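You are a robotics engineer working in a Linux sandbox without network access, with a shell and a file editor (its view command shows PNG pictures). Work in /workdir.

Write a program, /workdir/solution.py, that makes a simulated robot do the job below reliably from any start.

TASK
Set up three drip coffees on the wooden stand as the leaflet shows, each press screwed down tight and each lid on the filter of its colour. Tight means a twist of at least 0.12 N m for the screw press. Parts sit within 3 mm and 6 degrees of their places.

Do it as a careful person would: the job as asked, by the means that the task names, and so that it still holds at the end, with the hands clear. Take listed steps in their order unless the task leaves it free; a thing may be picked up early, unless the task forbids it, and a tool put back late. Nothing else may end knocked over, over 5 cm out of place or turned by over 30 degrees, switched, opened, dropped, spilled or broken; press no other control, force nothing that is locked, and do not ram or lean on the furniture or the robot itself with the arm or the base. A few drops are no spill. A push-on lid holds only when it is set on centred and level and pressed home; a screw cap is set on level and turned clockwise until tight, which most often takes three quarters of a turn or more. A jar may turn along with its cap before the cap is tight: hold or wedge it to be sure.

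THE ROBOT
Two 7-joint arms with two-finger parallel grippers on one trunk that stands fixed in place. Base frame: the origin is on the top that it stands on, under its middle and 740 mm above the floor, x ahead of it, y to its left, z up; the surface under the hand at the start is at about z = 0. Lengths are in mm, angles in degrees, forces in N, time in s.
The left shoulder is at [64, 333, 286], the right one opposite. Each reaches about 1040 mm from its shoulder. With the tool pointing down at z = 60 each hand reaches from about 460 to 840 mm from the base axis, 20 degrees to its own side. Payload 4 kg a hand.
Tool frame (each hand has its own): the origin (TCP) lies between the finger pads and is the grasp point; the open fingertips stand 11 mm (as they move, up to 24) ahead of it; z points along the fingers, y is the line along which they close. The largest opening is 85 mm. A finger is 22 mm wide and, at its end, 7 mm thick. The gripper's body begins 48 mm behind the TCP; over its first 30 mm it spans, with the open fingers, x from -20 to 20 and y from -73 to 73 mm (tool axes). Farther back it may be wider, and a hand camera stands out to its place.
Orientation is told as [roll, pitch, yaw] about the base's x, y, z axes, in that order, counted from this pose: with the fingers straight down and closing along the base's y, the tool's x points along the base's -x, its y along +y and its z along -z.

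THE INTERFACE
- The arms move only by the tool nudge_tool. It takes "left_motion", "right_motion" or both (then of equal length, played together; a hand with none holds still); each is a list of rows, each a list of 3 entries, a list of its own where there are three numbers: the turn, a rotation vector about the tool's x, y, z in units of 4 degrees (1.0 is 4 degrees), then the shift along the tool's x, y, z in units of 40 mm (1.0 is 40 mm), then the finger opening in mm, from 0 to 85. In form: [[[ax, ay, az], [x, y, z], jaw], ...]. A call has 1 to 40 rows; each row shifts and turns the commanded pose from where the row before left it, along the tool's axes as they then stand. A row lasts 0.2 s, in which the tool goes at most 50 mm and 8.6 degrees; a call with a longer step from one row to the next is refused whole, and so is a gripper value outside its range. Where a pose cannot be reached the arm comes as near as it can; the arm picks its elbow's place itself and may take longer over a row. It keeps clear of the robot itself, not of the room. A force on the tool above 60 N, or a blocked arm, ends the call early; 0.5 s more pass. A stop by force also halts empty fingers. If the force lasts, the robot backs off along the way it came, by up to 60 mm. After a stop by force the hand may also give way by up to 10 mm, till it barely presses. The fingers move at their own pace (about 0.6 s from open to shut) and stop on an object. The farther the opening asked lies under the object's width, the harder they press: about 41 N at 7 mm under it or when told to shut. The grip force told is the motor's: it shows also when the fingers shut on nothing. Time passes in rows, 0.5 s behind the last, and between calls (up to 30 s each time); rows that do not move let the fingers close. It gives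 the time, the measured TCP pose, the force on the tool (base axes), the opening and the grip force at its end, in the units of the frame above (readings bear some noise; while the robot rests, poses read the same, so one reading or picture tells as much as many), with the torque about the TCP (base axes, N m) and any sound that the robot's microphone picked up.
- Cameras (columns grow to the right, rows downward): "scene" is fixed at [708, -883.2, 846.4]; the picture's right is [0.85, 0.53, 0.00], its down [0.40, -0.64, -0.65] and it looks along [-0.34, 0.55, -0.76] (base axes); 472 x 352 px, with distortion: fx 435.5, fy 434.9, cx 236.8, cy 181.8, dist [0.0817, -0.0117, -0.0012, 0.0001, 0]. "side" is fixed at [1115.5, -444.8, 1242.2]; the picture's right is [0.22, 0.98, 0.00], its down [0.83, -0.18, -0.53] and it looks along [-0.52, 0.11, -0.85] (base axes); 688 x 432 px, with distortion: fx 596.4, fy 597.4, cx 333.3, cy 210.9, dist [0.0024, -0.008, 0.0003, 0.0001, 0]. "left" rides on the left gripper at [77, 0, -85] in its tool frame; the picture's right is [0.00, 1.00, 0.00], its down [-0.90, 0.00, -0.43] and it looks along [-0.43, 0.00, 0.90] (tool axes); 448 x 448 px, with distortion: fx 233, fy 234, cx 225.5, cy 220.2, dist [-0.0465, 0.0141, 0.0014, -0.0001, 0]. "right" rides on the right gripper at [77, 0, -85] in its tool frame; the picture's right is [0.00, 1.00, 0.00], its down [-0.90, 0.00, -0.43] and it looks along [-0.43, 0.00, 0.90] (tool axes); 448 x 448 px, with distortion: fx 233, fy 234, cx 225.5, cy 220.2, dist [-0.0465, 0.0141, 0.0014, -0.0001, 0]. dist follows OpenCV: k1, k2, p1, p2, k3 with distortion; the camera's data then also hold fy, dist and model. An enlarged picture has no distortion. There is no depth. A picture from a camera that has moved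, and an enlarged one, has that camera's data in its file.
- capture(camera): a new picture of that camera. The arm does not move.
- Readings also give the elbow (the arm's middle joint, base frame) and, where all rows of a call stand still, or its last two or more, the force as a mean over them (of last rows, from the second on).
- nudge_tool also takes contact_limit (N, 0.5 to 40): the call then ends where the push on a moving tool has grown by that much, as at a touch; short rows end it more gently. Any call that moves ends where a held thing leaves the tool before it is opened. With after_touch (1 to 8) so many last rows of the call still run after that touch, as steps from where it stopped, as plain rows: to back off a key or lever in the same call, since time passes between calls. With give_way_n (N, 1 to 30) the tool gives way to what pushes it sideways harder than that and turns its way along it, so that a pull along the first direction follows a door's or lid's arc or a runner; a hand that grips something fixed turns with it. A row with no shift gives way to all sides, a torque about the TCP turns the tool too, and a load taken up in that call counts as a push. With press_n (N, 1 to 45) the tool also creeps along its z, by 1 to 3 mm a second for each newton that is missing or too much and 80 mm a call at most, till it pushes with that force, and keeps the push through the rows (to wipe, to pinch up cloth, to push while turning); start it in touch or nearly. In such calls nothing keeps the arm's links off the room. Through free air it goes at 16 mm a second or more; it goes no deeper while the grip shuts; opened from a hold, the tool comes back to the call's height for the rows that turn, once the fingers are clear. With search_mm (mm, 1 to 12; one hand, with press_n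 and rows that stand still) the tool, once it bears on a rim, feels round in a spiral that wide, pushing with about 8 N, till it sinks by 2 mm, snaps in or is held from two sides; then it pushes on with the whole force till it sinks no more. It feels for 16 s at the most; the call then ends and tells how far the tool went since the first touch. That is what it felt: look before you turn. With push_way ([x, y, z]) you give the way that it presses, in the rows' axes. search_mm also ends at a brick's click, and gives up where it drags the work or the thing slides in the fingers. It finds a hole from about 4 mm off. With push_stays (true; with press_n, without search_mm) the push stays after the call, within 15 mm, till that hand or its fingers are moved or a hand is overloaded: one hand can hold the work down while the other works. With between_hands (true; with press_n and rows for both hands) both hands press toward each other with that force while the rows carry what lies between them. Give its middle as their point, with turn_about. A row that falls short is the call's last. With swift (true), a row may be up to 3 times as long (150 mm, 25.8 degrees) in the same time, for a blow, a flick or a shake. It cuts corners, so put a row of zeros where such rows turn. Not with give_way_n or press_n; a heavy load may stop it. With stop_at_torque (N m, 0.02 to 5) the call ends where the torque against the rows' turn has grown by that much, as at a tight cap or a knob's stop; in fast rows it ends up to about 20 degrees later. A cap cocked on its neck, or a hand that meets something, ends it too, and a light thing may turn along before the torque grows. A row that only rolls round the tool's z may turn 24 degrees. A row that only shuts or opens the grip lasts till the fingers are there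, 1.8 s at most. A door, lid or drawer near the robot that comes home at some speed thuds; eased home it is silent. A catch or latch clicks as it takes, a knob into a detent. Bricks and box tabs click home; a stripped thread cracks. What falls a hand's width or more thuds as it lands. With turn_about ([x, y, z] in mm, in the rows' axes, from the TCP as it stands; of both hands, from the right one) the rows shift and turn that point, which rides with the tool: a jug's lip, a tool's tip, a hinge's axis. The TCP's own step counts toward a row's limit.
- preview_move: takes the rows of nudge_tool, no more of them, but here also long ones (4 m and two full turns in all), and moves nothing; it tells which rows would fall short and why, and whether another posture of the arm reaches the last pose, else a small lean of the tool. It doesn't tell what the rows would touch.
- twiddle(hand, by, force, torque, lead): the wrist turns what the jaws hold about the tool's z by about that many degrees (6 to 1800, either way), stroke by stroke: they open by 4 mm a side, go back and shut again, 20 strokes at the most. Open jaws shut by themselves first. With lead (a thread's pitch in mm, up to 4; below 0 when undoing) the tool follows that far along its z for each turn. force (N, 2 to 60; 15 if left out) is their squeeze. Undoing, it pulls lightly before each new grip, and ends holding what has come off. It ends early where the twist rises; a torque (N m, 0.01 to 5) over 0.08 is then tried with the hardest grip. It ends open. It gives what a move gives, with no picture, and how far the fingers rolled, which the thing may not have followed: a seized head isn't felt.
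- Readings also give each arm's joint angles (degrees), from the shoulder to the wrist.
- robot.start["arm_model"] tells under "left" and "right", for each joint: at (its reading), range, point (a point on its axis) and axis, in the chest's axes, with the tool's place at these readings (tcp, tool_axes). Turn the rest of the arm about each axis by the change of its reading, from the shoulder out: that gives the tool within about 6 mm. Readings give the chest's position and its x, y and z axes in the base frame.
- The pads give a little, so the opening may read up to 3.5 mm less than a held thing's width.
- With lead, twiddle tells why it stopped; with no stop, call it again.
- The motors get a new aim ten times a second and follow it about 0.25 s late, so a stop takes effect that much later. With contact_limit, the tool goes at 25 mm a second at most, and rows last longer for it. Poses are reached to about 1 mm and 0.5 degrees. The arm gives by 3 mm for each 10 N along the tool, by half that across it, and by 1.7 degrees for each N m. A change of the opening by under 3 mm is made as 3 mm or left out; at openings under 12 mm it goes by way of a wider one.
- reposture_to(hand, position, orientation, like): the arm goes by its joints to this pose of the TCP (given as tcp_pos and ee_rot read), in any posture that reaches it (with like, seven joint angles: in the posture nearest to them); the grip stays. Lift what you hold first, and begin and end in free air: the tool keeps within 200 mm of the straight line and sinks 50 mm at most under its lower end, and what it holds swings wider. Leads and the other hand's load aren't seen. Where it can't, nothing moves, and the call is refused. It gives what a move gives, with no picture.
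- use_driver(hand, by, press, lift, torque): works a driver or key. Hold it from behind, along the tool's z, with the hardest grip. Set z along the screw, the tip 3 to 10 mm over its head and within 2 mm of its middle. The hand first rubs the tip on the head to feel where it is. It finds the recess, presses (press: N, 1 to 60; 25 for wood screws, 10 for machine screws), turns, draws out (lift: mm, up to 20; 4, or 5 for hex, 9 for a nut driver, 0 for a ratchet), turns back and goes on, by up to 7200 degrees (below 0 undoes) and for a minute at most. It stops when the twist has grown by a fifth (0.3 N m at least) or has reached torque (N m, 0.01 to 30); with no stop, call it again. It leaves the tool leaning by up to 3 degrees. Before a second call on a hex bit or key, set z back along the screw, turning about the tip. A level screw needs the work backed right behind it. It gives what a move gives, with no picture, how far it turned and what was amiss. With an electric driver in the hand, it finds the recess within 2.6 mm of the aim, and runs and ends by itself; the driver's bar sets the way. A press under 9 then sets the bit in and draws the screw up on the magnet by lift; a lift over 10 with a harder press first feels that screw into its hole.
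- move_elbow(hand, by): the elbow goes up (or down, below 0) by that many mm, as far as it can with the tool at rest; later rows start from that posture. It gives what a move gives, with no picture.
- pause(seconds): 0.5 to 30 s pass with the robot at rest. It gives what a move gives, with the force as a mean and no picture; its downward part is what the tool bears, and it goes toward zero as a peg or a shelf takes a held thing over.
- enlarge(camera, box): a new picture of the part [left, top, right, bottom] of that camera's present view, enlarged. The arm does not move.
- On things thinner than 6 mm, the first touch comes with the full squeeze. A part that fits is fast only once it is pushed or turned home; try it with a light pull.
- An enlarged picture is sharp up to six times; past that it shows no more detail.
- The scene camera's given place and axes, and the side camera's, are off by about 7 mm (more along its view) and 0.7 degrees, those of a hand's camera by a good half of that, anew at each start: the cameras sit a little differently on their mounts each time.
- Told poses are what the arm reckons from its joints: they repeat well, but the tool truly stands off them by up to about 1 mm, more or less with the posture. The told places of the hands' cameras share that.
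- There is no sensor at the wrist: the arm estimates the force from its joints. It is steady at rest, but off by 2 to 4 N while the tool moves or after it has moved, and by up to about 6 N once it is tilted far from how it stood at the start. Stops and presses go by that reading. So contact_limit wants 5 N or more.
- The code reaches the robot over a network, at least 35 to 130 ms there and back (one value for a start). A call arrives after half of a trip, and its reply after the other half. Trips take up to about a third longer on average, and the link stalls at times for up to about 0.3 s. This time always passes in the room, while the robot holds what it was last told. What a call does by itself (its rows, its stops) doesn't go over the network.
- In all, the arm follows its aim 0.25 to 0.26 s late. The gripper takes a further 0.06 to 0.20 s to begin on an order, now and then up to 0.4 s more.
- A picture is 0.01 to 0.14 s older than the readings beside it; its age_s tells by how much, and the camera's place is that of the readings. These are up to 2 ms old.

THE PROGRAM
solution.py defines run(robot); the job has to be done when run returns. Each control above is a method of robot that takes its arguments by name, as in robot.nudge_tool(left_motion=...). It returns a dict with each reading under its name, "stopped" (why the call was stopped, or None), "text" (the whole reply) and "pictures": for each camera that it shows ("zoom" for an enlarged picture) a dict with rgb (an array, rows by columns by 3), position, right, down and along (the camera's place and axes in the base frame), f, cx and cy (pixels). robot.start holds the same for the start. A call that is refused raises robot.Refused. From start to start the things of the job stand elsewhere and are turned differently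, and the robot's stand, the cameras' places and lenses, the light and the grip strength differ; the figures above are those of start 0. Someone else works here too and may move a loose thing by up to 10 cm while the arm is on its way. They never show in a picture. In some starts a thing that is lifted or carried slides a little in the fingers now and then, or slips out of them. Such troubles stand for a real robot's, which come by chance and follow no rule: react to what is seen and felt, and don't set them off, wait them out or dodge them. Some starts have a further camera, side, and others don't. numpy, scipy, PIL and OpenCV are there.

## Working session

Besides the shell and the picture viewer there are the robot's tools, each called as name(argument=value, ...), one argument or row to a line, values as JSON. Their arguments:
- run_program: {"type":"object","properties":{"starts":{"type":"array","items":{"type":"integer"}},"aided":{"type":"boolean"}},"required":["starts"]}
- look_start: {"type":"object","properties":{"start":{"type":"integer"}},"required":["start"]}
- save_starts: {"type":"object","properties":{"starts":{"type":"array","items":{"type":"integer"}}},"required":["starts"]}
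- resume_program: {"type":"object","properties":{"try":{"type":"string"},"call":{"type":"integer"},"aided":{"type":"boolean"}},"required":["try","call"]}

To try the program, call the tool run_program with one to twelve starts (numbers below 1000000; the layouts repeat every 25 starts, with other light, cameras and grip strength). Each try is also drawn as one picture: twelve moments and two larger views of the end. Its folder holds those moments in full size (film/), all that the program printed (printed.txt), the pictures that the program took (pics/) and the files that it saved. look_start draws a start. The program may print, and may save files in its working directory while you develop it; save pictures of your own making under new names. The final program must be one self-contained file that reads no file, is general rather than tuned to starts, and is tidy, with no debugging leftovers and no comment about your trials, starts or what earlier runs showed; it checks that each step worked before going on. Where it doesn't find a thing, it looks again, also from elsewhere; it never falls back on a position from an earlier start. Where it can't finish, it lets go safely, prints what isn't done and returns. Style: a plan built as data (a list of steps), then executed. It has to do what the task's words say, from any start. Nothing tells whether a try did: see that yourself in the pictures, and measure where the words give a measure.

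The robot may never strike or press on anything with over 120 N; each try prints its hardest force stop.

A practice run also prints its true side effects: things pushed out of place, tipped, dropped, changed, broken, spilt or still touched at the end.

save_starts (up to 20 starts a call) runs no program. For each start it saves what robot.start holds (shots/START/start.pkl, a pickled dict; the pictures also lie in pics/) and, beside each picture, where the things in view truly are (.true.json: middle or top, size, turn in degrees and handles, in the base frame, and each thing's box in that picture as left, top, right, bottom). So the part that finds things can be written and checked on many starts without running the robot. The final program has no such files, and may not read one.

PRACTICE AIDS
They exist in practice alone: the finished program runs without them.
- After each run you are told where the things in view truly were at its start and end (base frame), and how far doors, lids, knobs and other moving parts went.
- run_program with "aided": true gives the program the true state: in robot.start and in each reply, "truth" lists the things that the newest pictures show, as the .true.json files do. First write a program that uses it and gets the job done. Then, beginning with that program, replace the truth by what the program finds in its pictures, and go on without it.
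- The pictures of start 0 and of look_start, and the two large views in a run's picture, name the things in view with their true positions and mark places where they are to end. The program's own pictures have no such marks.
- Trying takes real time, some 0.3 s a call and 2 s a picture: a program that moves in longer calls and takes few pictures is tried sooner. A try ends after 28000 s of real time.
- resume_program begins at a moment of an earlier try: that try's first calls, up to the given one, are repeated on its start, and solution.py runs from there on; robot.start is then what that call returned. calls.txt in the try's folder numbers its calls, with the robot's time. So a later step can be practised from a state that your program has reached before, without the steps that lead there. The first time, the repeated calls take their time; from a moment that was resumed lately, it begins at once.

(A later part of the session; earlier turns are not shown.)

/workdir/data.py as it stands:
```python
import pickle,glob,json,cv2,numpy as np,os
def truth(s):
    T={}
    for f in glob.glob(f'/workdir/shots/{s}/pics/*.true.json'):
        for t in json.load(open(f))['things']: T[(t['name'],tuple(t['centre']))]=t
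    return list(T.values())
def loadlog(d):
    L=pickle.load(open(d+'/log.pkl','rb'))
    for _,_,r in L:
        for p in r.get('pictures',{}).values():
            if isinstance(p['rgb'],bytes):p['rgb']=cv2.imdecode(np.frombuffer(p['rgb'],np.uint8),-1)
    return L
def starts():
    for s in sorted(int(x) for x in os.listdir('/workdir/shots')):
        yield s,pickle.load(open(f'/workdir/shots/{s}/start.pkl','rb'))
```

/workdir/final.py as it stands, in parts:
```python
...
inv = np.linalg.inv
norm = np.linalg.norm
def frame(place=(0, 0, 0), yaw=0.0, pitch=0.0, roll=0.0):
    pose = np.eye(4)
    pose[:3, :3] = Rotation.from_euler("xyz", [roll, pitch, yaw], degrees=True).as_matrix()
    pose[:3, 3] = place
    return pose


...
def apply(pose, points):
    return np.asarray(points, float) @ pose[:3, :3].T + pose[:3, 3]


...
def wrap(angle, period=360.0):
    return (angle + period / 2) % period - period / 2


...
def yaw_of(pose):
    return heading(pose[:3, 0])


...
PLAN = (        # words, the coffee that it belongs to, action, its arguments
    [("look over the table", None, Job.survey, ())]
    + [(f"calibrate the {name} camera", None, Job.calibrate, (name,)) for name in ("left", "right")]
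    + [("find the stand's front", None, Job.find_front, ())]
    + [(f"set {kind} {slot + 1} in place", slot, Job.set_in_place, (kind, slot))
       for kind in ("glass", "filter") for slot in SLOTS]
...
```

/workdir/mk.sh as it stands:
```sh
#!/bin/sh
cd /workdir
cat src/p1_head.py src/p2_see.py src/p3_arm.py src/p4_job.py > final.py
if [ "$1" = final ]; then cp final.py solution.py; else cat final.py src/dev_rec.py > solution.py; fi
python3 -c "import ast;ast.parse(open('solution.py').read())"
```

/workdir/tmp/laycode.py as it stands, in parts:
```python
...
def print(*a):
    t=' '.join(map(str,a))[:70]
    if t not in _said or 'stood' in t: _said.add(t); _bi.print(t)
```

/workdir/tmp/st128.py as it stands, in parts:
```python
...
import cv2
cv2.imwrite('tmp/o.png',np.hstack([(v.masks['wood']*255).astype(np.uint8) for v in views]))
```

run_program(
  starts=[14,15,18,21],
  aided=true,
)

```text
start 14: the program ran to its end; ended at 384 s after 251 calls; force stops 0; side effects: none; picture: runs/040_start14/film.png
truly, at the start (base frame, mm): coffee stand middle [219.0, -135.0, 11.0], turned -45.0 degrees; milk glass middle [230.0, 26.0, 43.0], turned 33.0 degrees; red drip filter middle [83.0, 81.0, 30.0], turned 132.0 degrees; red filter lid middle [599.0, -251.0, 17.0], turned -127.0 degrees; milk glass middle [340.0, -107.0, 43.0], turned 50.0 degrees; gold drip filter middle [6.0, 197.0, 30.0], turned -66.0 degrees; gold filter lid middle [458.0, -416.0, 17.0], turned 97.0 degrees; milk glass middle [432.0, -245.0, 43.0], turned 52.0 degrees; teal drip filter middle [-78.0, -131.0, 30.0], turned 90.0 degrees; teal filter lid middle [479.0, -103.0, 17.0], turned 91.0 degrees; screw press middle [281.0, -350.0, 23.0], turned 69.0 degrees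; screw press middle [69.0, -165.0, 23.0], turned 126.0 degrees; screw press middle [376.0, -22.0, 23.0], turned 52.0 degrees; leaflet middle [510.0, 130.0, 133.0], turned -45.0 degrees
truly, at the end (base frame, mm): coffee stand middle [219.0, -135.0, 11.0], turned -45.0 degrees; milk glass middle [219.0, -135.0, 53.0], turned 33.0 degrees; red drip filter middle [138.0, -54.0, 119.0], turned 105.0 degrees; red filter lid middle [599.0, -251.0, 17.0], turned -127.0 degrees; milk glass middle [138.0, -54.0, 53.0], turned 35.0 degrees; gold drip filter middle [219.0, -135.0, 119.0], turned -105.0 degrees; gold filter lid middle [458.0, -416.0, 17.0], turned 97.0 degrees; milk glass middle [301.0, -216.0, 53.0], turned 52.0 degrees; teal drip filter middle [-78.0, -131.0, 30.0], turned 91.0 degrees; teal filter lid middle [479.0, -103.0, 17.0], turned 91.0 degrees; screw press middle [281.0, -350.0, 23.0], turned 69.0 degrees; screw press middle [69.0, -165.0, 23.0], turned 126.0 degrees; screw press middle [376.0, -22.0, 23.0], turned 52.0 degrees; leaflet middle [510.0, 130.0, 133.0], turned -45.0 degrees
set filter 3 in place: the right arm finds no clear way
set filter 3 in place: the right arm finds no clear way
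set press 1 in place: the right arm finds no clear way
set press 1 in place: the right arm finds no clear way
Not done: set filter 3 in place; set press 1 in place; screw press 1 tight

start 15: the program ran to its end; ended at 151 s after 98 calls; force stops 0; side effects: none; picture: runs/040_start15/film.png
truly, at the start (base frame, mm): coffee stand middle [163.0, -512.0, 11.0], turned 44.0 degrees; milk glass middle [276.0, -188.0, 43.0], turned 126.0 degrees; red drip filter middle [70.0, -159.0, 30.0], turned 70.0 degrees; red filter lid middle [624.0, -568.0, 17.0], turned 16.0 degrees; milk glass middle [305.0, -311.0, 43.0], turned 108.0 degrees; gold drip filter middle [252.0, 95.0, 30.0], turned -170.0 degrees; gold filter lid middle [481.0, -558.0, 17.0], turned 68.0 degrees; milk glass middle [212.0, -53.0, 43.0], turned -136.0 degrees; teal drip filter middle [-10.0, -460.0, 30.0], turned -60.0 degrees; teal filter lid middle [405.0, -415.0, 17.0], turned -47.0 degrees; screw press middle [352.0, -580.0, 23.0], turned -161.0 degrees; screw press middle [389.0, -201.0, 23.0], turned -14.0 degrees; screw press middle [520.0, -445.0, 23.0], turned 55.0 degrees; leaflet middle [532.0, -99.0, 133.0], turned -42.0 degrees
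truly, at the end (base frame, mm): coffee stand middle [163.0, -512.0, 11.0], turned 44.0 degrees; milk glass middle [276.0, -188.0, 43.0], turned 126.0 degrees; red drip filter middle [70.0, -159.0, 30.0], turned 70.0 degrees; red filter lid middle [624.0, -568.0, 17.0], turned 16.0 degrees; milk glass middle [305.0, -311.0, 43.0], turned 108.0 degrees; gold drip filter middle [252.0, 95.0, 30.0], turned -170.0 degrees; gold filter lid middle [481.0, -558.0, 17.0], turned 68.0 degrees; milk glass middle [212.0, -53.0, 43.0], turned -136.0 degrees; teal drip filter middle [-10.0, -460.0, 30.0], turned -60.0 degrees; teal filter lid middle [405.0, -415.0, 17.0], turned -47.0 degrees; screw press middle [352.0, -580.0, 23.0], turned -161.0 degrees; screw press middle [389.0, -201.0, 23.0], turned -14.0 degrees; screw press middle [520.0, -445.0, 23.0], turned 55.0 degrees
look over the table: the stand or the leaflet is not to be seen
look over the table: the stand or the leaflet is not to be seen
Not done: look over the table; calibrate the left camera; calibrate the right camera; find the stand's front; set glass 1 in place; set glass 2 in place; set glass 3 in place; set filter 1 in place; set filter 2 in place; set filter 3 in place; set press 1 in place; screw press 1 tight

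start 18: the program ran to its end; ended at 755 s after 448 calls; force stops 0; side effects: none; picture: runs/040_start18/film.png
truly, at the start (base frame, mm): coffee stand middle [155.0, -169.0, 11.0], turned -1.0 degrees; milk glass middle [457.0, -387.0, 43.0], turned 169.0 degrees; red drip filter middle [240.0, -2.0, 30.0], turned 178.0 degrees; red filter lid middle [294.0, -508.0, 17.0], turned 143.0 degrees; milk glass middle [301.0, -356.0, 43.0], turned -4.0 degrees; gold drip filter middle [553.0, 76.0, 30.0], turned -49.0 degrees; gold filter lid middle [334.0, -716.0, 17.0], turned 101.0 degrees; milk glass middle [496.0, -272.0, 43.0], turned 102.0 degrees; teal drip filter middle [481.0, -149.0, 30.0], turned 26.0 degrees; teal filter lid middle [403.0, -549.0, 17.0], turned 152.0 degrees; screw press middle [165.0, -692.0, 23.0], turned -28.0 degrees; screw press middle [90.0, -580.0, 23.0], turned 8.0 degrees; screw press middle [165.0, -385.0, 23.0], turned 21.0 degrees; leaflet middle [659.0, -250.0, 133.0], turned -90.0 degrees
truly, at the end (base frame, mm): coffee stand middle [155.0, -170.0, 11.0], turned -1.0 degrees; milk glass middle [155.0, -168.0, 53.0], turned -131.0 degrees; red drip filter middle [40.0, -164.0, 119.0], turned 179.0 degrees; red filter lid middle [294.0, -508.0, 17.0], turned 143.0 degrees; milk glass middle [40.0, -165.0, 53.0], turned -93.0 degrees; gold drip filter middle [155.0, -168.0, 119.0], turned -60.0 degrees; gold filter lid middle [334.0, -716.0, 17.0], turned 101.0 degrees; milk glass middle [270.0, -170.0, 53.0], turned 132.0 degrees; teal drip filter middle [270.0, -171.0, 119.0], turned -15.0 degrees; teal filter lid middle [403.0, -549.0, 17.0], turned 152.0 degrees; screw press middle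 [40.0, -164.0, 133.0], turned -151.0 degrees; screw press middle [90.0, -580.0, 23.0], turned 8.0 degrees; screw press middle [165.0, -385.0, 23.0], turned 21.0 degrees
screw press 1 tight: the fingers did not get the tab
Press 1 is tight, with a twist of 0.22 N m.
All three coffees are set up.

start 21: the program ran to its end; ended at 52 s after 33 calls; force stops 0; side effects: none; picture: runs/040_start21/film.png
truly, at the start (base frame, mm): coffee stand middle [602.0, 226.0, 11.0], turned -89.0 degrees; milk glass middle [472.0, 12.0, 43.0], turned -96.0 degrees; red drip filter middle [765.0, 58.0, 30.0], turned -93.0 degrees; red filter lid middle [114.0, 44.0, 17.0], turned -167.0 degrees; milk glass middle [483.0, 116.0, 43.0], turned 156.0 degrees; gold drip filter middle [892.0, 20.0, 30.0], turned -88.0 degrees; gold filter lid middle [262.0, 100.0, 17.0], turned 25.0 degrees; milk glass middle [363.0, -43.0, 43.0], turned -132.0 degrees; teal drip filter middle [754.0, 221.0, 30.0], turned 87.0 degrees; teal filter lid middle [152.0, -55.0, 17.0], turned 132.0 degrees; screw press middle [384.0, 90.0, 23.0], turned -127.0 degrees; screw press middle [302.0, 231.0, 23.0], turned -32.0 degrees; screw press middle [486.0, 225.0, 23.0], turned -11.0 degrees; leaflet middle [578.0, -252.0, 133.0], turned -175.0 degrees
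truly, at the end (base frame, mm): coffee stand middle [602.0, 226.0, 11.0], turned -89.0 degrees; milk glass middle [472.0, 12.0, 43.0], turned -96.0 degrees; red drip filter middle [765.0, 58.0, 30.0], turned -93.0 degrees; red filter lid middle [114.0, 44.0, 17.0], turned -167.0 degrees; milk glass middle [483.0, 116.0, 43.0], turned 156.0 degrees; gold drip filter middle [892.0, 20.0, 30.0], turned -88.0 degrees; gold filter lid middle [262.0, 100.0, 17.0], turned 25.0 degrees; milk glass middle [363.0, -43.0, 43.0], turned -132.0 degrees; teal drip filter middle [754.0, 221.0, 30.0], turned 87.0 degrees; teal filter lid middle [152.0, -55.0, 17.0], turned 132.0 degrees; screw press middle [384.0, 90.0, 23.0], turned -127.0 degrees; screw press middle [302.0, 231.0, 23.0], turned -32.0 degrees; screw press middle [486.0, 225.0, 23.0], turned -11.0 degrees
calibrate the left camera: the right arm finds no clear way
calibrate the left camera: the right arm finds no clear way
Not done: calibrate the left camera; calibrate the right camera; find the stand's front; set glass 1 in place; set glass 2 in place; set glass 3 in place; set filter 1 in place; set filter 2 in place; set filter 3 in place; set press 1 in place; screw press 1 tight
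```

```bash
cd /workdir && ./mk.sh; n=$(grep -n "### screw_down" runs/040_start18/lines.txt | head -1 | cut -d: -f1); sed -n "$n,+62p" runs/040_start18/lines.txt | cut -c1-200
```

```text
### screw_down (0,) cpu 64
306 nudge r 29  t 490.4 [159.3, -602.0, 370.2] [-0.1, 0.1, 110.3] F [-1.2, -0.3, -0.1] Tz -0.22 w 85.2 0.0 q [66, 17, -23] 
308 nudge l 40  t 499.2 [155.0, -140.1, 228.6] [0.0, -0.2, 142.7] F [0.7, 1.7, 0.7] Tz -0.09 w 85.2 0.1 q [-2, 1, -42] 
309 nudge l 5  t 500.7 [41.5, -166.6, 228.9] [0.1, 0.0, 132.9] F [0.4, -0.2, 0.1] Tz 0.07 w 85.2 0.1 q [-6, 3, -48] 
310 enlarge {'camera': 'left', 'box': [154, 133, 304, 283]} 
  # locate filter [39.0,-166.5,89.2] yaw 60 tilt 0.1 agree 0.96 TRUE [40.0, -166.0] z89.0 yaw 60.0 tilt 0
  # ear_turn 60.3 TRUE [40.0, -166.0] z89.0 yaw 60.0 tilt 0
  # locate_holes [39.1,-166.5,116.0] yaw 90 tilt 0.0 n 28 TRUE [40.0, -166.0] z116.0 yaw 90.0 tilt 0
312 nudge l 8  t 503.4 [39.4, -166.0, 217.1] [0.1, 0.0, 90.0] F [1.3, 0.9, 0.7] Tz -0.02 w 85.2 0.1 q [-17, 9, -10] 
313 nudge l 1  t 504.7 [39.3, -165.9, 202.1] [0.0, 0.0, 90.0] F [0.1, -1.1, 0.4] Tz 0.14 w 20.4 0.0 q [-17, 10, -10] 
314 nudge l 6 {'contact_limit': 7} t 505.4 [39.3, -165.9, 202.2] [0.0, 0.0, 90.0] F [0.1, -1.2, 0.5] Tz 0.14 w 20.4 0.1 q [-17, 10, -10] 
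315 nudge l 1  t 506.4 [39.3, -165.9, 202.1] [0.0, 0.0, 90.0] F [0.3, -1.1, 0.6] Tz 0.14 w 0.0 26.6 q [-17, 10, -10] 
316 nudge l 3  t 507.9 [39.6, -165.8, 221.9] [0.0, 0.1, 90.0] F [1.9, 1.3, -1.0] Tz 0.03 w 20.0 0.1 q [-17, 9, -10] 
### TROUBLE the fingers did not get the tab
### recover  cpu 65
317 nudge r 3  t 509.1 [160.3, -601.1, 430.4] [-0.2, 0.1, 110.2] F [0.3, -1.3, -2.0] Tz -0.29 w 85.2 0.0 q [64, 16, -22] 
318 nudge l 3  t 510.2 [39.8, -166.0, 281.1] [0.0, 0.1, 90.0] F [-0.3, 0.1, 0.0] Tz 0.11 w 20.0 0.1 q [-16, 8, -8] 
### screw_down (0,) cpu 65
319 move_ r 0 {'hand': 'right', 'by': 300} t 512.0 [160.2, -601.0, 430.3] [-0.1, 0.1, 110.2] F [-0.8, 1.3, 1.6] Tz -0.16 w 85.2 0.2 q [50, 6, -7] 
321 nudge r 4  t 513.5 [159.8, -602.2, 370.3] [-0.1, 0.0, 110.2] F [-0.9, -0.5, 1.5] Tz -0.08 w 85.2 0.2 q [51, 6, -7] 
323 nudge l 8  t 515.8 [39.2, -166.4, 228.2] [-0.1, -0.1, 132.5] F [1.0, 0.9, 1.4] Tz 0.05 w 85.2 0.1 q [-6, 3, -48] 
324 enlarge {'camera': 'left', 'box': [154, 132, 304, 282]} 
  # locate filter [38.6,-166.2,89.3] yaw 60 tilt 0.2 agree 0.96 TRUE [40.0, -166.0] z89.0 yaw 60.0 tilt 0
  # ear_turn 60.3 TRUE [40.0, -166.0] z89.0 yaw 60.0 tilt 0
  # locate_holes [38.7,-166.2,116.2] yaw 90 tilt 0.0 n 27 TRUE [40.0, -166.0] z116.0 yaw 90.0 tilt 0
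326 nudge l 8  t 518.5 [39.0, -166.2, 216.9] [-0.2, -0.1, 89.9] F [-0.3, -1.2, 2.0] Tz 0.02 w 85.2 0.1 q [-17, 10, -10] 
327 nudge l 1  t 519.7 [39.0, -166.0, 192.4] [0.0, 0.0, 90.0] F [-0.8, 0.4, 1.4] Tz -0.04 w 19.6 0.0 q [-17, 10, -11] 
328 nudge l 4 {'contact_limit': 7} t 521.1 [39.0, -166.8, 172.5] [0.0, -0.1, 90.0] F [0.1, -1.4, 1.7] Tz -0.04 w 19.6 0.1 q [-16, 10, -11] 
329 nudge l 1  t 522.2 [39.0, -166.8, 172.6] [0.0, -0.1, 90.0] F [0.4, -0.2, 1.4] Tz -0.03 w 6.8 32.7 q [-16, 10, -11] 
330 nudge l 12 {'press_n': 10.0} t 525.9 [38.5, -166.7, 172.4] [-0.3, 0.1, 0.0] F [4.1, 1.7, 8.1] Tz 0.07 w 6.8 32.7 q [-40, 27, 66] 
331 nudge l 3  t 527.3 [38.1, -165.8, 191.5] [0.0, 0.4, 0.0] F [0.5, 0.3, -0.6] Tz -0.07 w 20.0 0.1 q [-41, 26, 67] 
332 nudge l 10  t 530.5 [38.4, -165.6, 192.0] [-0.1, 0.3, 179.9] F [1.1, -0.5, 1.5] Tz 0.06 w 20.0 0.1 q [50, -30, -67] 
333 nudge l 4 {'contact_limit': 7} t 531.9 [39.0, -165.1, 171.4] [-0.1, 0.3, 179.8] F [1.3, 1.2, 2.2] Tz 0.06 w 20.0 0.0 q [46, -29, -68] 
334 nudge l 1  t 533.1 [39.0, -165.2, 171.4] [-0.1, 0.3, 179.8] F [1.2, 1.0, 2.7] Tz 0.05 w 6.8 32.2 q [46, -29, -68] 
335 nudge l 12 {'press_n': 10.0} t 536.7 [38.9, -167.0, 171.4] [0.0, 0.1, 90.0] F [0.0, 2.2, 9.6] Tz 0.03 w 6.8 32.8 q [21, -13, 9] 
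336 nudge l 9 {'press_n': 10.0} t 539.8 [38.7, -167.3, 171.3] [-0.2, 0.1, 0.3] F [2.6, 0.4, 8.5] Tz 0.12 w 6.8 32.8 q [-6, 3, 85] 
337 nudge l 3  t 541.1 [37.7, -166.3, 190.4] [0.0, -0.2, -0.2] F [0.4, -0.2, 0.5] Tz 0.04 w 20.0 0.1 q [-6, 4, 85] 
338 nudge l 10  t 544.6 [38.2, -164.8, 190.0] [-0.2, 0.0, -179.8] F [1.8, -0.1, -0.7] Tz 0.08 w 20.0 0.1 q [49, -30, -67] 
339 nudge l 4 {'contact_limit': 7} t 546.0 [38.7, -165.9, 171.3] [-0.2, -0.1, -179.9] F [-0.4, 0.3, 1.5] Tz -0.04 w 20.0 0.0 q [45, -29, -68] 
340 nudge l 1  t 547.1 [38.7, -165.9, 171.5] [-0.3, -0.1, -179.9] F [0.0, 0.7, 1.8] Tz -0.02 w 6.8 32.7 q [45, -29, -68] 
341 nudge l 12 {'press_n': 10.0} t 550.8 [39.1, -167.5, 171.4] [-0.1, 0.0, 90.5] F [3.3, 1.1, 8.9] Tz 0.11 w 6.8 32.3 q [19, -12, 7] 
342 nudge l 9 {'press_n': 10.0} t 553.9 [38.9, -167.2, 171.3] [-0.3, 0.1, 0.4] F [1.6, -2.7, 10.0] Tz 0.1 w 6.8 32.8 q [-8, 5, 83] 
343 nudge l 3  t 555.8 [38.3, -165.6, 190.6] [0.1, 0.1, 0.0] F [0.4, -1.8, -0.5] Tz 0.04 w 20.0 0.1 q [-8, 5, 84] 
344 nudge l 10  t 559.3 [38.0, -165.8, 190.4] [0.0, -0.1, -179.2] F [0.6, -2.6, -0.5] Tz 0.15 w 20.0 0.1 q [49, -30, -68] 
345 nudge l 4 {'contact_limit': 7} t 560.7 [38.7, -166.2, 171.2] [0.0, -0.1, -179.3] F [0.8, 0.4, 1.1] Tz 0.04 w 20.0 0.0 q [46, -29, -68] 
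346 nudge l 1  t 561.6 [38.7, -166.2, 171.0] [0.0, -0.1, -179.8] F [1.3, 0.8, 0.3] Tz 0.05 w 6.8 33.4 q [46, -29, -68] 
347 nudge l 12 {'press_n': 10.0} t 565.3 [39.1, -167.1, 170.7] [0.0, 0.1, 90.8] F [-0.4, 2.2, 11.2] Tz 0.01 w 6.8 32.8 q [19, -12, 7] 
348 nudge l 9 {'press_n': 10.0} t 568.4 [38.6, -167.4, 170.7] [-0.4, 0.0, 0.7] F [1.8, -1.3, 9.3] Tz -0.15 w 6.8 32.9 q [-7, 5, 83] 
349 nudge l 3  t 569.7 [38.4, -165.4, 189.8] [0.0, -0.3, 0.2] F [0.1, -0.2, 0.8] Tz 0.01 w 20.0 0.0 q [-8, 5, 83] 
350 nudge l 10  t 573.3 [37.9, -166.2, 190.6] [0.0, 0.1, -179.1] F [0.9, -0.3, 2.7] Tz -0.05 w 20.0 0.2 q [48, -29, -69] 
351 nudge l 4 {'contact_limit': 7} t 574.7 [38.8, -166.1, 169.3] [0.0, 0.1, -179.2] F [1.2, -1.2, 1.5] Tz 0.03 w 20.0 0.0 q [45, -28, -69] 
352 nudge l 1  t 575.8 [38.6, -166.4, 171.1] [0.4, -0.2, -179.2] F [1.9, -1.3, 3.2] Tz 0.04 w 6.8 32.8 q [45, -29, -69] 
353 nudge l 12 {'press_n': 10.0} t 579.5 [38.6, -166.7, 171.0] [0.3, -0.1, 91.0] F [0.7, 2.4, 11.3] Tz 0.03 w 6.8 32.7 q [18, -12, 7] 
354 nudge l 9 {'press_n': 10.0} t 582.6 [38.3, -166.9, 171.0] [-0.3, 0.0, 1.1] F [1.2, -1.6, 10.5] Tz -0.01 w 6.8 32.8 q [-8, 5, 82] 
355 nudge l 3  t 584.1 [38.7, -165.6, 189.9] [0.0, 0.3, 1.1] F [-0.2, -0.9, 1.5] Tz 0.04 w 20.0 0.1 q [-8, 5, 83] 
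356 nudge l 10  t 587.6 [38.1, -166.3, 190.2] [0.1, 0.0, -179.0] F [0.5, -0.5, 0.2] Tz -0.09 w 20.0 0.0 q [48, -29, -69] 
357 nudge l 4 {'contact_limit': 7} t 588.9 [38.4, -165.9, 171.2] [0.1, 0.0, -179.1] F [0.0, 0.3, 0.9] Tz -0.02 w 20.0 0.0 q [47, -30, -68] 
358 nudge l 1  t 590.1 [38.3, -166.0, 171.1] [0.1, 0.0, -179.1] F [-0.1, -0.2, 2.0] Tz -0.04 w 7.2 33.5 q [47, -30, -68] 
359 nudge l 12 {'press_n': 10.0} t 593.8 [39.2, -167.1, 170.8] [0.1, 0.2, 90.9] F [-0.2, 0.8, 10.2] Tz -0.02 w 6.8 32.8 q [22, -14, 8] 
360 nudge l 9 {'press_n': 10.0} t 596.8 [38.4, -167.4, 170.6] [-0.5, 0.0, 0.9] F [0.3, 1.1, 9.9] Tz 0.02 w 6.8 32.4 q [-5, 3, 84] 
361 nudge l 3  t 598.2 [38.8, -165.8, 189.4] [-0.1, -0.3, 0.9] F [1.0, 0.3, -0.5] Tz -0.06 w 20.0 0.1 q [-5, 3, 84] 
362 nudge l 10  t 601.7 [38.2, -166.2, 190.4] [-0.2, -0.3, -178.8] F [-0.7, 0.0, 0.0] Tz 0.04 w 20.0 0.0 q [50, -30, -68] 
363 nudge l 4 {'contact_limit': 7} t 603.0 [38.3, -166.2, 170.0] [-0.3, -0.3, -179.0] F [2.4, -1.0, 2.0] Tz 0.2 w 20.0 0.0 q [46, -29, -68] 
```

```bash
cd /workdir && cat tmp/why.py; cut -c1-170 runs/040_start21/lines.txt | grep -v enlarge | head -50
```

```text
import sys; sys.path.insert(0,'/workdir')
from replay import *
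np.set_printoptions(precision=0,suppress=True,linewidth=200)
def parts(job,arm,pose):
    opening = arm.load.grip.width if arm.load else arm.jaw
    other=job.other(arm); load=arm.load
    hand = F.moved_balls(pose, np.vstack([F.hand_balls(opening), load.balls]) if load else F.hand_balls(opening))
    links=arm.links(pose); balls=np.vstack([hand,links])
    return ' '.join(f'{k} {v}' for k,v in dict(strain=round(arm.posture(pose)[2],2),room_h=round(job.room.clearance(hand)),room_l=round(job.room.clearance(links)),mast=round(F.gap_between(balls,F.MAST)-10),other=round(F.gap_between(balls,other.balls(other.pose))-10),col=round(F.gap_between(hand,arm.column())-10)).items())
if __name__=='__main__':
    job,tr=replay(sys.argv[1],99999,sys.argv[2] if len(sys.argv)>2 else 'no clear way')
    fr=frames(tr); print(list(fr))
    L=fr['travel']; arm=L['arm']; print(arm.name,arm.polar(arm.pose),len(L['goals']),'goals; other',job.other(arm).pose[:3,3])
    print('start',parts(job,arm,arm.pose))
    for goal in L['goals'][:2]:
        print('goal',arm.polar(goal),parts(job,arm,goal))
        for h in F.WAY_HEIGHTS[1::2]:
          for pull in (0,120,-120,240):
            path=arm.sweep(goal,h,pull)
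            g=[job.gap_now(arm,p) for p in path]; i=int(np.argmin(g))
            print(h,pull,len(path),i,round(g[i],1),arm.polar(path[i]),parts(job,arm,path[i]))
### survey () cpu 1
2 nudge r 40  t 8.8 [387.9, -372.8, 359.6] [-3.0, 1.4, -168.8] F [-0.3, 2.6, 2.1] Tz -0.03 w 85.3 0.0 q [34, -4, 24] {'stopped': 'stopped in row 40 (right hand): the arm 
4 nudge r 7  t 10.2 [383.6, -373.9, 360.8] [-3.2, 1.3, -179.9] F [2.7, 4.3, 1.1] Tz 0.13 w 84.8 0.1 q [33, -4, 12] {'stopped': 'stopped in row 4 (right hand): the arm was
6 nudge l 40  t 18.9 [370.6, 270.5, 354.5] [-0.2, 0.1, -149.9] F [0.1, 0.8, 1.9] Tz 0.07 w 85.3 0.1 q [28, 0, -41] {'hardest press of base, trunk or arm so far': '57 N', 
7 nudge l 13  t 22.1 [333.0, 230.3, 368.7] [0.0, 0.1, 160.2] F [-0.9, 2.9, 2.0] Tz 0.11 w 85.3 0.1 q [22, 2, -2] {'hardest press of base, trunk or arm so far': '57 N', 's
9 nudge r 11  t 25.0 [438.3, -114.6, 343.6] [-0.6, 10.7, -150.7] F [0.8, 1.2, 0.5] Tz -0.03 w 85.3 0.1 q [14, -3, 3] {'hardest press of base, trunk or arm so far': '57 N'
10 capture {'camera': 'right'} 
  # locate lid [265.2,93.0,-2.2] yaw -0 tilt 0.6 agree 0.82 TRUE [262.0, 100.0] z0.0 yaw 25.0 tilt 0
  # identify spot gold lid [268.  92.] -> gold lid
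  # locate press [388.2,83.8,-1.8] yaw 0 tilt 0.3 agree 0.98 TRUE [384.0, 90.0] z0.0 yaw -127.0 tilt 0
  # locate_holes [388.2,83.8,-2.1] yaw 53 tilt 0.5 n 32 TRUE [384.0, 90.0] z0.0 yaw -127.0 tilt 0
  # identify spot glass [394.  76.] -> press
  # locate press [475.0,10.6,-1.8] yaw 0 tilt 1.0 agree 1.00
  # locate_holes [476.0,9.6,-1.8] yaw -82 tilt 1.0 n 0
  # locate glass [475.8,5.7,-1.2] yaw 0 tilt 0.5 agree 0.95 TRUE [472.0, 12.0] z0.0 yaw -96.0 tilt 0
  # identify spot glass [476.   6.] -> glass
  # locate press [485.8,120.8,-4.0] yaw 0 tilt 0.3 agree 1.00
  # locate_holes [484.8,119.8,-4.0] yaw -90 tilt 0.3 n 0
  # locate glass [486.1,110.2,-2.5] yaw 0 tilt 0.5 agree 0.88 TRUE [483.0, 116.0] z0.0 yaw 156.0 tilt 0
  # identify spot glass [486. 110.] -> glass
  # locate press [489.7,218.9,-2.8] yaw 0 tilt 0.4 agree 0.96 TRUE [486.0, 225.0] z0.0 yaw -11.0 tilt 0
  # locate_holes [489.7,218.9,-3.0] yaw -11 tilt 0.5 n 34 TRUE [486.0, 225.0] z0.0 yaw -11.0 tilt 0
  # identify spot glass [490. 204.] -> press
  # locate press [359.8,-47.6,-2.1] yaw -0 tilt 0.8 agree 0.92
  # locate_holes [358.8,-48.6,-2.1] yaw -90 tilt 0.8 n 0
  # locate glass [366.2,-49.7,-1.3] yaw 0 tilt 0.5 agree 0.84 TRUE [363.0, -43.0] z0.0 yaw -132.0 tilt 0
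  # identify spot glass [364. -48.] -> glass
  # locate press [305.0,224.6,-3.9] yaw -0 tilt 0.4 agree 1.00 TRUE [302.0, 231.0] z0.0 yaw -32.0 tilt 0
  # locate_holes [305.1,224.4,-3.9] yaw -32 tilt 0.6 n 36 TRUE [302.0, 231.0] z0.0 yaw -32.0 tilt 0
  # identify spot glass [316. 208.] -> press
19 nudge l 17  t 36.3 [158.2, 601.8, 371.3] [0.0, 0.0, -109.9] F [0.0, 1.4, -0.3] Tz -0.03 w 85.3 0.1 q [63, 12, -16] {'hardest press of base, trunk or arm so far': '57 N
21 nudge r 9  t 38.8 [692.7, -162.5, 338.7] [-0.2, 17.5, -165.1] F [0.0, 0.7, 0.1] Tz -0.05 w 85.3 0.0 q [20, -14, 8] {'hardest press of base, trunk or arm so far': '57 N
22 capture {'camera': 'right'} 
  # locate filter [765.7,50.9,-3.5] yaw -0 tilt 0.5 agree 0.98 TRUE [765.0, 58.0] z0.0 yaw -93.0 tilt 0
  # ear_turn 87.5 TRUE [765.0, 58.0] z0.0 yaw -93.0 tilt 0
  # identify spot red filter [768.  54.] -> red filter
  # locate filter [754.7,214.1,-4.7] yaw -0 tilt 0.5 agree 0.93 TRUE [754.0, 221.0] z0.0 yaw 87.0 tilt 0
  # ear_turn 86.6 TRUE [754.0, 221.0] z0.0 yaw 87.0 tilt 0
  # identify spot teal filter [756. 212.] -> teal filter
  # locate filter [893.5,13.2,-3.3] yaw -0 tilt 0.5 agree 0.98 TRUE [892.0, 20.0] z0.0 yaw -88.0 tilt 0
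  # ear_turn -86.9 TRUE [892.0, 20.0] z0.0 yaw -88.0 tilt 0
  # identify spot gold filter [894.  14.] -> gold filter
26 move_ r 0 {'hand': 'right', 'by': 300} t 43.4 [692.8, -161.9, 339.6] [-0.1, 17.7, -165.1] F [-1.2, 0.0, 0.2] Tz -0.07 w 85.3 0.1 q [20, -14, 8] {'hardest press of base
27 move_ r 0 {'hand': 'right', 'by': 300} t 44.2 [692.8, -161.9, 339.6] [-0.1, 17.7, -165.1] F [-1.3, -0.1, 0.3] Tz -0.07 w 85.3 0.0 q [20, -14, 8] {'hardest press of bas
28 move_ r 0 {'hand': 'right', 'by': 300} t 45.6 [692.8, -161.9, 339.6] [-0.1, 17.7, -165.1] F [-1.2, 0.0, 0.3] Tz -0.07 w 85.3 0.1 q [20, -14, 8] {'hardest press of base
30 nudge r 20  t 50.3 [173.3, -18.1, 336.1] [0.6, -0.1, -109.9] F [-0.7, -0.8, -0.8] Tz 0.04 w 85.3 0.1 q [-4, 1, -1] {'hardest press of base, trunk or arm so far': '57 N
31 capture {'camera': 'right'} 
  # locate lid [119.8,41.9,-1.9] yaw 0 tilt 0.3 agree 0.87 TRUE [114.0, 44.0] z0.0 yaw -167.0 tilt 0
  # identify spot red lid [120.  42.] -> red lid
  # locate lid [158.5,-57.9,-1.5] yaw 0 tilt 0.8 agree 0.89 TRUE [152.0, -55.0] z0.0 yaw 132.0 tilt 0
```

save_starts(
  starts=[13,14,15,16,17,18,19,20,21,22,23,24,40,43,46,30,65,68,71,55],
)

```text
shots/13: start.pkl, pics/000_scene.true.json, pics/000_right.true.json, pics/000_left.true.json, pics/000_side.true.json
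shots/14: start.pkl, pics/000_scene.true.json, pics/000_right.true.json, pics/000_left.true.json, pics/000_side.true.json
shots/15: start.pkl, pics/000_scene.true.json, pics/000_right.true.json, pics/000_left.true.json, pics/000_side.true.json
shots/16: start.pkl, pics/000_scene.true.json, pics/000_right.true.json, pics/000_left.true.json, pics/000_side.true.json
shots/17: start.pkl, pics/000_scene.true.json, pics/000_right.true.json, pics/000_left.true.json, pics/000_side.true.json
shots/18: start.pkl, pics/000_scene.true.json, pics/000_right.true.json, pics/000_left.true.json, pics/000_side.true.json
shots/19: start.pkl, pics/000_scene.true.json, pics/000_right.true.json, pics/000_left.true.json, pics/000_side.true.json
shots/20: start.pkl, pics/000_scene.true.json, pics/000_right.true.json, pics/000_left.true.json, pics/000_side.true.json
shots/21: start.pkl, pics/000_scene.true.json, pics/000_right.true.json, pics/000_left.true.json, pics/000_side.true.json
shots/22: start.pkl, pics/000_scene.true.json, pics/000_right.true.json, pics/000_left.true.json, pics/000_side.true.json
shots/23: start.pkl, pics/000_scene.true.json, pics/000_right.true.json, pics/000_left.true.json, pics/000_side.true.json
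shots/24: start.pkl, pics/000_scene.true.json, pics/000_right.true.json, pics/000_left.true.json, pics/000_side.true.json
shots/40: start.pkl, pics/000_scene.true.json, pics/000_right.true.json, pics/000_left.true.json, pics/000_side.true.json
shots/43: start.pkl, pics/000_scene.true.json, pics/000_right.true.json, pics/000_left.true.json, pics/000_side.true.json
shots/46: start.pkl, pics/000_scene.true.json, pics/000_right.true.json, pics/000_left.true.json, pics/000_side.true.json
shots/30: start.pkl, pics/000_scene.true.json, pics/000_right.true.json, pics/000_left.true.json, pics/000_side.true.json
shots/65: start.pkl, pics/000_scene.true.json, pics/000_right.true.json, pics/000_left.true.json, pics/000_side.true.json
shots/68: start.pkl, pics/000_scene.true.json, pics/000_right.true.json, pics/000_left.true.json, pics/000_side.true.json
shots/71: start.pkl, pics/000_scene.true.json, pics/000_right.true.json, pics/000_left.true.json, pics/000_side.true.json
shots/55: start.pkl, pics/000_scene.true.json, pics/000_right.true.json, pics/000_left.true.json, pics/000_side.true.json
```

```bash
cd /workdir
ls shots | sort -n | tr '\n' ' '; cut -c1-150 runs/040_start15/lines.txt | grep -v "enlarge\|  #" | head -24
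```

```text
0 1 2 3 4 5 6 7 8 9 10 11 12 13 14 15 16 17 18 19 20 21 22 23 24 25 26 27 28 29 30 31 32 33 34 35 36 37 40 43 46 53 54 55 58 59 62 65 68 71 80 ### survey () cpu 1
2 nudge r 24  t 5.7 [297.5, -495.9, 369.5] [0.2, -0.1, 144.9] F [2.0, 0.5, -1.4] Tz -0.13 w 85.2 0.1 q [23, 2, -2] 
4 nudge l 25  t 11.5 [328.6, 60.9, 360.2] [0.1, 15.0, 135.1] F [-0.8, -0.4, 0.3] Tz -0.07 w 85.2 0.0 q [-12, 0, 1] 
5 capture {'camera': 'left'} 
13 nudge r 7  t 21.6 [158.9, -601.9, 369.7] [-0.1, 0.1, 110.0] F [1.0, -0.1, -1.7] Tz -0.13 w 85.2 0.1 q [40, 4, -4] 
15 nudge l 8  t 23.9 [305.7, -132.9, 339.2] [-0.1, 9.8, 118.0] F [0.4, -0.1, 0.9] Tz 0.01 w 85.2 0.1 q [-19, 8, -6] 
16 capture {'camera': 'left'} 
18 move_ l 0 {'hand': 'left', 'by': 300} t 32.5 [305.7, -132.6, 339.5] [-0.1, 9.9, 118.0] F [0.3, -0.1, 1.2] Tz 0.01 w 85.2 0.1 q [-19, 8, -6] 
19 move_ l 0 {'hand': 'left', 'by': 300} t 33.9 [305.8, -132.6, 339.5] [-0.1, 9.9, 118.0] F [0.3, 0.1, 1.2] Tz 0.0 w 85.2 0.0 q [-19, 8, -6] 
20 move_ l 0 {'hand': 'left', 'by': 300} t 35.3 [305.8, -132.6, 339.5] [-0.1, 9.9, 118.0] F [0.3, 0.0, 1.0] Tz 0.01 w 85.2 0.1 q [-19, 8, -6] 
21 move_ l 0 {'hand': 'left', 'by': 300} t 36.7 [305.8, -132.6, 339.5] [-0.1, 9.9, 118.0] F [0.4, 0.0, 1.1] Tz 0.01 w 85.2 0.2 q [-19, 8, -6] 
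22 move_ l 0 {'hand': 'left', 'by': 300} t 38.0 [305.8, -132.6, 339.5] [-0.1, 9.9, 118.0] F [0.3, 0.0, 1.1] Tz 0.01 w 85.2 0.0 q [-19, 8, -6] 
23 move_ l 0 {'hand': 'left', 'by': 300} t 38.9 [305.8, -132.6, 339.5] [-0.1, 9.9, 118.0] F [0.2, 0.3, 1.1] Tz 0.01 w 85.2 0.1 q [-19, 8, -6] 
24 move_ l 0 {'hand': 'left', 'by': 300} t 40.3 [305.8, -132.6, 339.5] [-0.1, 9.9, 118.0] F [0.3, 0.2, 1.0] Tz 0.01 w 85.2 0.0 q [-19, 8, -6] 
26 nudge l 9  t 42.9 [88.7, 1.8, 339.6] [0.0, 0.0, 95.2] F [-0.1, -0.8, -0.8] Tz -0.03 w 85.2 0.1 q [-30, 2, -2] 
27 capture {'camera': 'left'} 
29 nudge l 10  t 50.4 [219.7, 170.4, 300.5] [-0.1, -9.8, 135.0] F [-0.1, 1.1, 0.2] Tz 0.03 w 85.2 0.1 q [-10, 0, 1] 
30 capture {'camera': 'left'} 
### TROUBLE the stand or the leaflet is not to be seen
### recover  cpu 25
32 nudge l 7  t 54.9 [329.1, 60.2, 360.1] [-0.1, 14.7, 134.8] F [-1.5, 1.2, 0.3] Tz -0.11 w 85.2 0.0 q [-10, 0, 0] 
33 capture {'camera': 'left'} 
35 nudge l 8  t 59.3 [305.7, -132.5, 339.2] [0.1, 10.0, 118.2] F [-2.1, 1.2, 0.6] Tz 0.03 w 85.2 0.1 q [-17, 7, -6] 
36 capture {'camera': 'left'} 
```

```bash
cd /workdir && cat > lay.py <<'E'
"""all layouts from shots"""
import sys; sys.path.insert(0,'/workdir')
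from data import *
import final as F, pickle
def start(s): return pickle.load(open(f'/workdir/shots/{s}/start.pkl','rb'))
def layout(s):
    T={}
    for q in (s,s+25,s+50,s+75):
        for t in (truth(q) if os.path.exists(f'/workdir/shots/{q}') else []):
            T.setdefault((t['name'],tuple(np.round(np.array(t['centre'][:2])/1))),t)
    out=[]
    for t in T.values():
        if not any(o['name']==t['name'] and np.linalg.norm(np.subtract(o['centre'],t['centre']))<8 for o in out): out.append(t)
    return out
def leaflet(T):
    t=next(t for t in T if t['name']=='leaflet'); return F.frame((*t['centre'][:2],0),t['yaw'])@F.frame((0,-76,0))
E
python3 - <<'E'
from lay import *
np.set_printoptions(precision=0,suppress=True,linewidth=200)
print(next(t for t in layout(0) if t['name']=='leaflet'))
for s in range(25):
    T=layout(s); L=leaflet(T); I=F.inv(L); st=start(s); sd=next(t for t in T if 'stand' in t['name'])
    P=F.apply(I,[t['centre'] for t in T if t['name'] not in('leaflet','coffee stand')])
    cams={k:F.apply(I,p['position']) for k,p in st['pictures'].items() if k in('scene','side')}
    print(s,len(T),'yaw',round(F.yaw_of(L)),'base',I[:2,3],'stand',F.apply(I,sd['centre'])[:2],round(F.wrap(sd['yaw']-F.yaw_of(L))),'things',P[:,:2].min(0),P[:,:2].max(0),'L',F.apply(I,st['left_tcp_pos']),'R',F.apply(I,st['right_tcp_pos']),*cams.values())
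E
```

```text
{'name': 'leaflet', 'centre': [661.0, 46.0, 133.0], 'size': [420.0, 193.0, 265.0], 'yaw': -46.0, 'tilt': 0, 'foot_top_z': [0.0, 265.0], 'box': [173, 211, 453, 450]}
0 14 yaw -46 base [-426. -431.] stand [ -34. -299.] -3 things [-332. -548.] [317. -76.] L [-131. -198.  281.] R [ 220. -483.  341.] [ 701. -536.  846.] [ 669.   62. 1242.]
1 14 yaw -47 base [-307. -443.] stand [  59. -321.] 1 things [-334. -470.] [504. -90.] L [ -43. -175.  260.] R [ 293. -470.  310.] [-889. -879.  899.] [ 678. -524.  936.]
2 14 yaw -45 base [-373. -420.] stand [  27. -311.] 0 things [-337. -483.] [453.  14.] L [ -81. -184.  251.] R [ 251. -484.  297.] [ 690. -726.  640.] [578.  62. 841.]
3 14 yaw -46 base [-262. -443.] stand [  36. -329.] 1 things [-295. -475.] [388. -80.] L [ 79. -20. 323.] R [ 277. -372.  289.] [-362. -777.  942.] [-903. -769. 1541.]
4 14 yaw -45 base [-450. -374.] stand [-100. -315.] 0 things [-357. -495.] [321. -95.] L [-156. -138.  342.] R [ 234. -516.  351.] [ 590. -415.  833.] [-880. -947.  837.]
5 14 yaw 0 base [-395. -235.] stand [  33. -449.] 53 things [-315. -457.] [386. -38.] L [  58. -155.  350.] R [ 104. -570.  244.] [ 724. -488.  869.] [-682. -491.  869.]
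6 14 yaw -46 base [-387. -427.] stand [  17. -301.] -1 things [-306. -446.] [432. -82.] L [ 30. -78. 280.] R [ 218. -509.  330.] [ 617. -518.  897.] [-1232.  -973.  1036.]
7 14 yaw -42 base [-405. -403.] stand [ -10. -306.] -6 things [-402. -563.] [394. -57.] L [ -16. -158.  345.] R [ 254. -571.  350.] [ 683. -828.  767.] [-673. -903.  768.]
8 14 yaw -43 base [-326. -421.] stand [ -21. -305.] -2 things [-342. -573.] [415. -93.] L [ 68. -47. 304.] R [ 363. -457.  252.] [-1100.  -591.   795.] [-1876.  -757.  1220.]
9 14 yaw -45 base [-359. -375.] stand [   0. -314.] 1 things [-287. -534.] [ 421. -103.] L [ 50. -17. 315.] R [ 304. -433.  248.] [697. -30. 725.] [-844. -935.  873.]
10 14 yaw -45 base [-425. -434.] stand [ -42. -304.] 1 things [-336. -447.] [400. -80.] L [-21. -71. 286.] R [ 283. -463.  270.] [-704. -612. 1254.] [511.  93. 901.]
11 14 yaw -44 base [-397. -428.] stand [   5. -326.] -1 things [-302. -493.] [433. -49.] L [-123. -171.  272.] R [ 346. -546.  289.] [ -763. -1199.   884.] [-1228. -1677.  1508.]
12 14 yaw -40 base [-466. -384.] stand [ -43. -304.] -9 things [-373. -452.] [365. -48.] L [-137. -202.  350.] R [ 265. -559.  263.] [-1196.  -494.   829.] [-2190. -1587.  1545.]
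13 14 yaw -45 base [-417. -437.] stand [ -19. -437.] 163 things [-338. -517.] [453. -90.] L [ -9. -79. 296.] R [ 268. -503.  277.] [-1163.  -854.  1311.] [-746. -369.  734.]
14 14 yaw -45 base [-269. -377.] stand [ -18. -317.] 0 things [-404. -524.] [ 349. -111.] L [  23. -140.  255.] R [ 427. -383.  283.] [-1255.  -995.  1078.] [-700. -688.  677.]
15 14 yaw -42 base [-462. -206.] stand [   2. -478.] 86 things [-338. -555.] [382.  33.] L [-181.   44.  244.] R [ 168. -319.  320.] [ 585. -814.  888.] [715.  48. 835.]
16 14 yaw -45 base [-400. -433.] stand [  10. -358.] -162 things [-413. -386.] [444. -86.] L [  40. -114.  282.] R [ 219. -496.  308.] [-1046.  -833.   808.] [ 646. -904.  643.]
17 14 yaw -46 base [-418. -428.] stand [  50. -424.] 171 things [-310. -472.] [334. -52.] L [-140. -175.  251.] R [ 329. -518.  261.] [-527. -694.  898.] [ 695. -464.  840.]
18 14 yaw -90 base [-250. -583.] stand [ -81. -428.] 89 things [-326. -493.] [466. -30.] L [-187.  -43.  299.] R [ 220. -168.  335.] [ 630. -857.  850.] [770.   1. 850.]
19 14 yaw -45 base [-428. -413.] stand [ -28. -304.] 0 things [-370. -486.] [433. -89.] L [-156. -152.  255.] R [ 288. -434.  312.] [446.  93. 969.] [ 601. -580.  987.]
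20 14 yaw -46 base [-263. -441.] stand [  35. -326.] 1 things [-294. -480.] [431. -74.] L [  13. -184.  258.] R [ 357. -536.  334.] [-556. -500.  826.] [ -900. -1023.  1358.]
21 14 yaw -175 base [ 554. -225.] stand [ -66. -398.] 86 things [-337. -429.] [ 436. -151.] L [  80. -635.  246.] R [ 178. -203.  308.] [-736. -481.  678.] [ 805. -496.  678.]
22 14 yaw -45 base [-400. -432.] stand [   0. -323.] 0 things [-316. -501.] [ 444. -101.] L [-111. -190.  257.] R [ 274. -496.  264.] [ 753. -471.  747.] [-516. -757.  748.]
23 14 yaw -45 base [-426. -439.] stand [ -33. -287.] -2 things [-414. -534.] [379. -97.] L [ -2. -98. 335.] R [ 199. -492.  330.] [-1016.  -726.   994.] [ 674. -757.  780.]
24 14 yaw -44 base [-499. -420.] stand [ -96. -298.] 2 things [-385. -510.] [278. -81.] L [-78. -76. 335.] R [ 250. -470.  247.] [-1322.  -907.  1148.] [-811. -386.  715.]
```

```bash
cd /workdir && python3 - <<'E'
from lay import *
ims=[]
for s in range(25):
    p=start(s)['pictures']['scene']; im=p['rgb'][...,::-1]; k=min(380/im.shape[1],270/im.shape[0]); im=cv2.resize(im,None,fx=k,fy=k,interpolation=cv2.INTER_AREA)
    o=np.zeros((270,380,3),np.uint8); o[:im.shape[0],:im.shape[1]]=im; cv2.putText(o,str(s),(4,18),0,.6,(0,0,255),2); ims.append(o)
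cv2.imwrite('tmp/o.png',np.vstack([np.hstack(ims[k:k+5]) for k in range(0,25,5)]))
print([(s,'side' in start(s)['pictures']) for s in map(int,os.listdir('shots')) if 'side' not in start(s)['pictures']])
E
```

```text
[]
```

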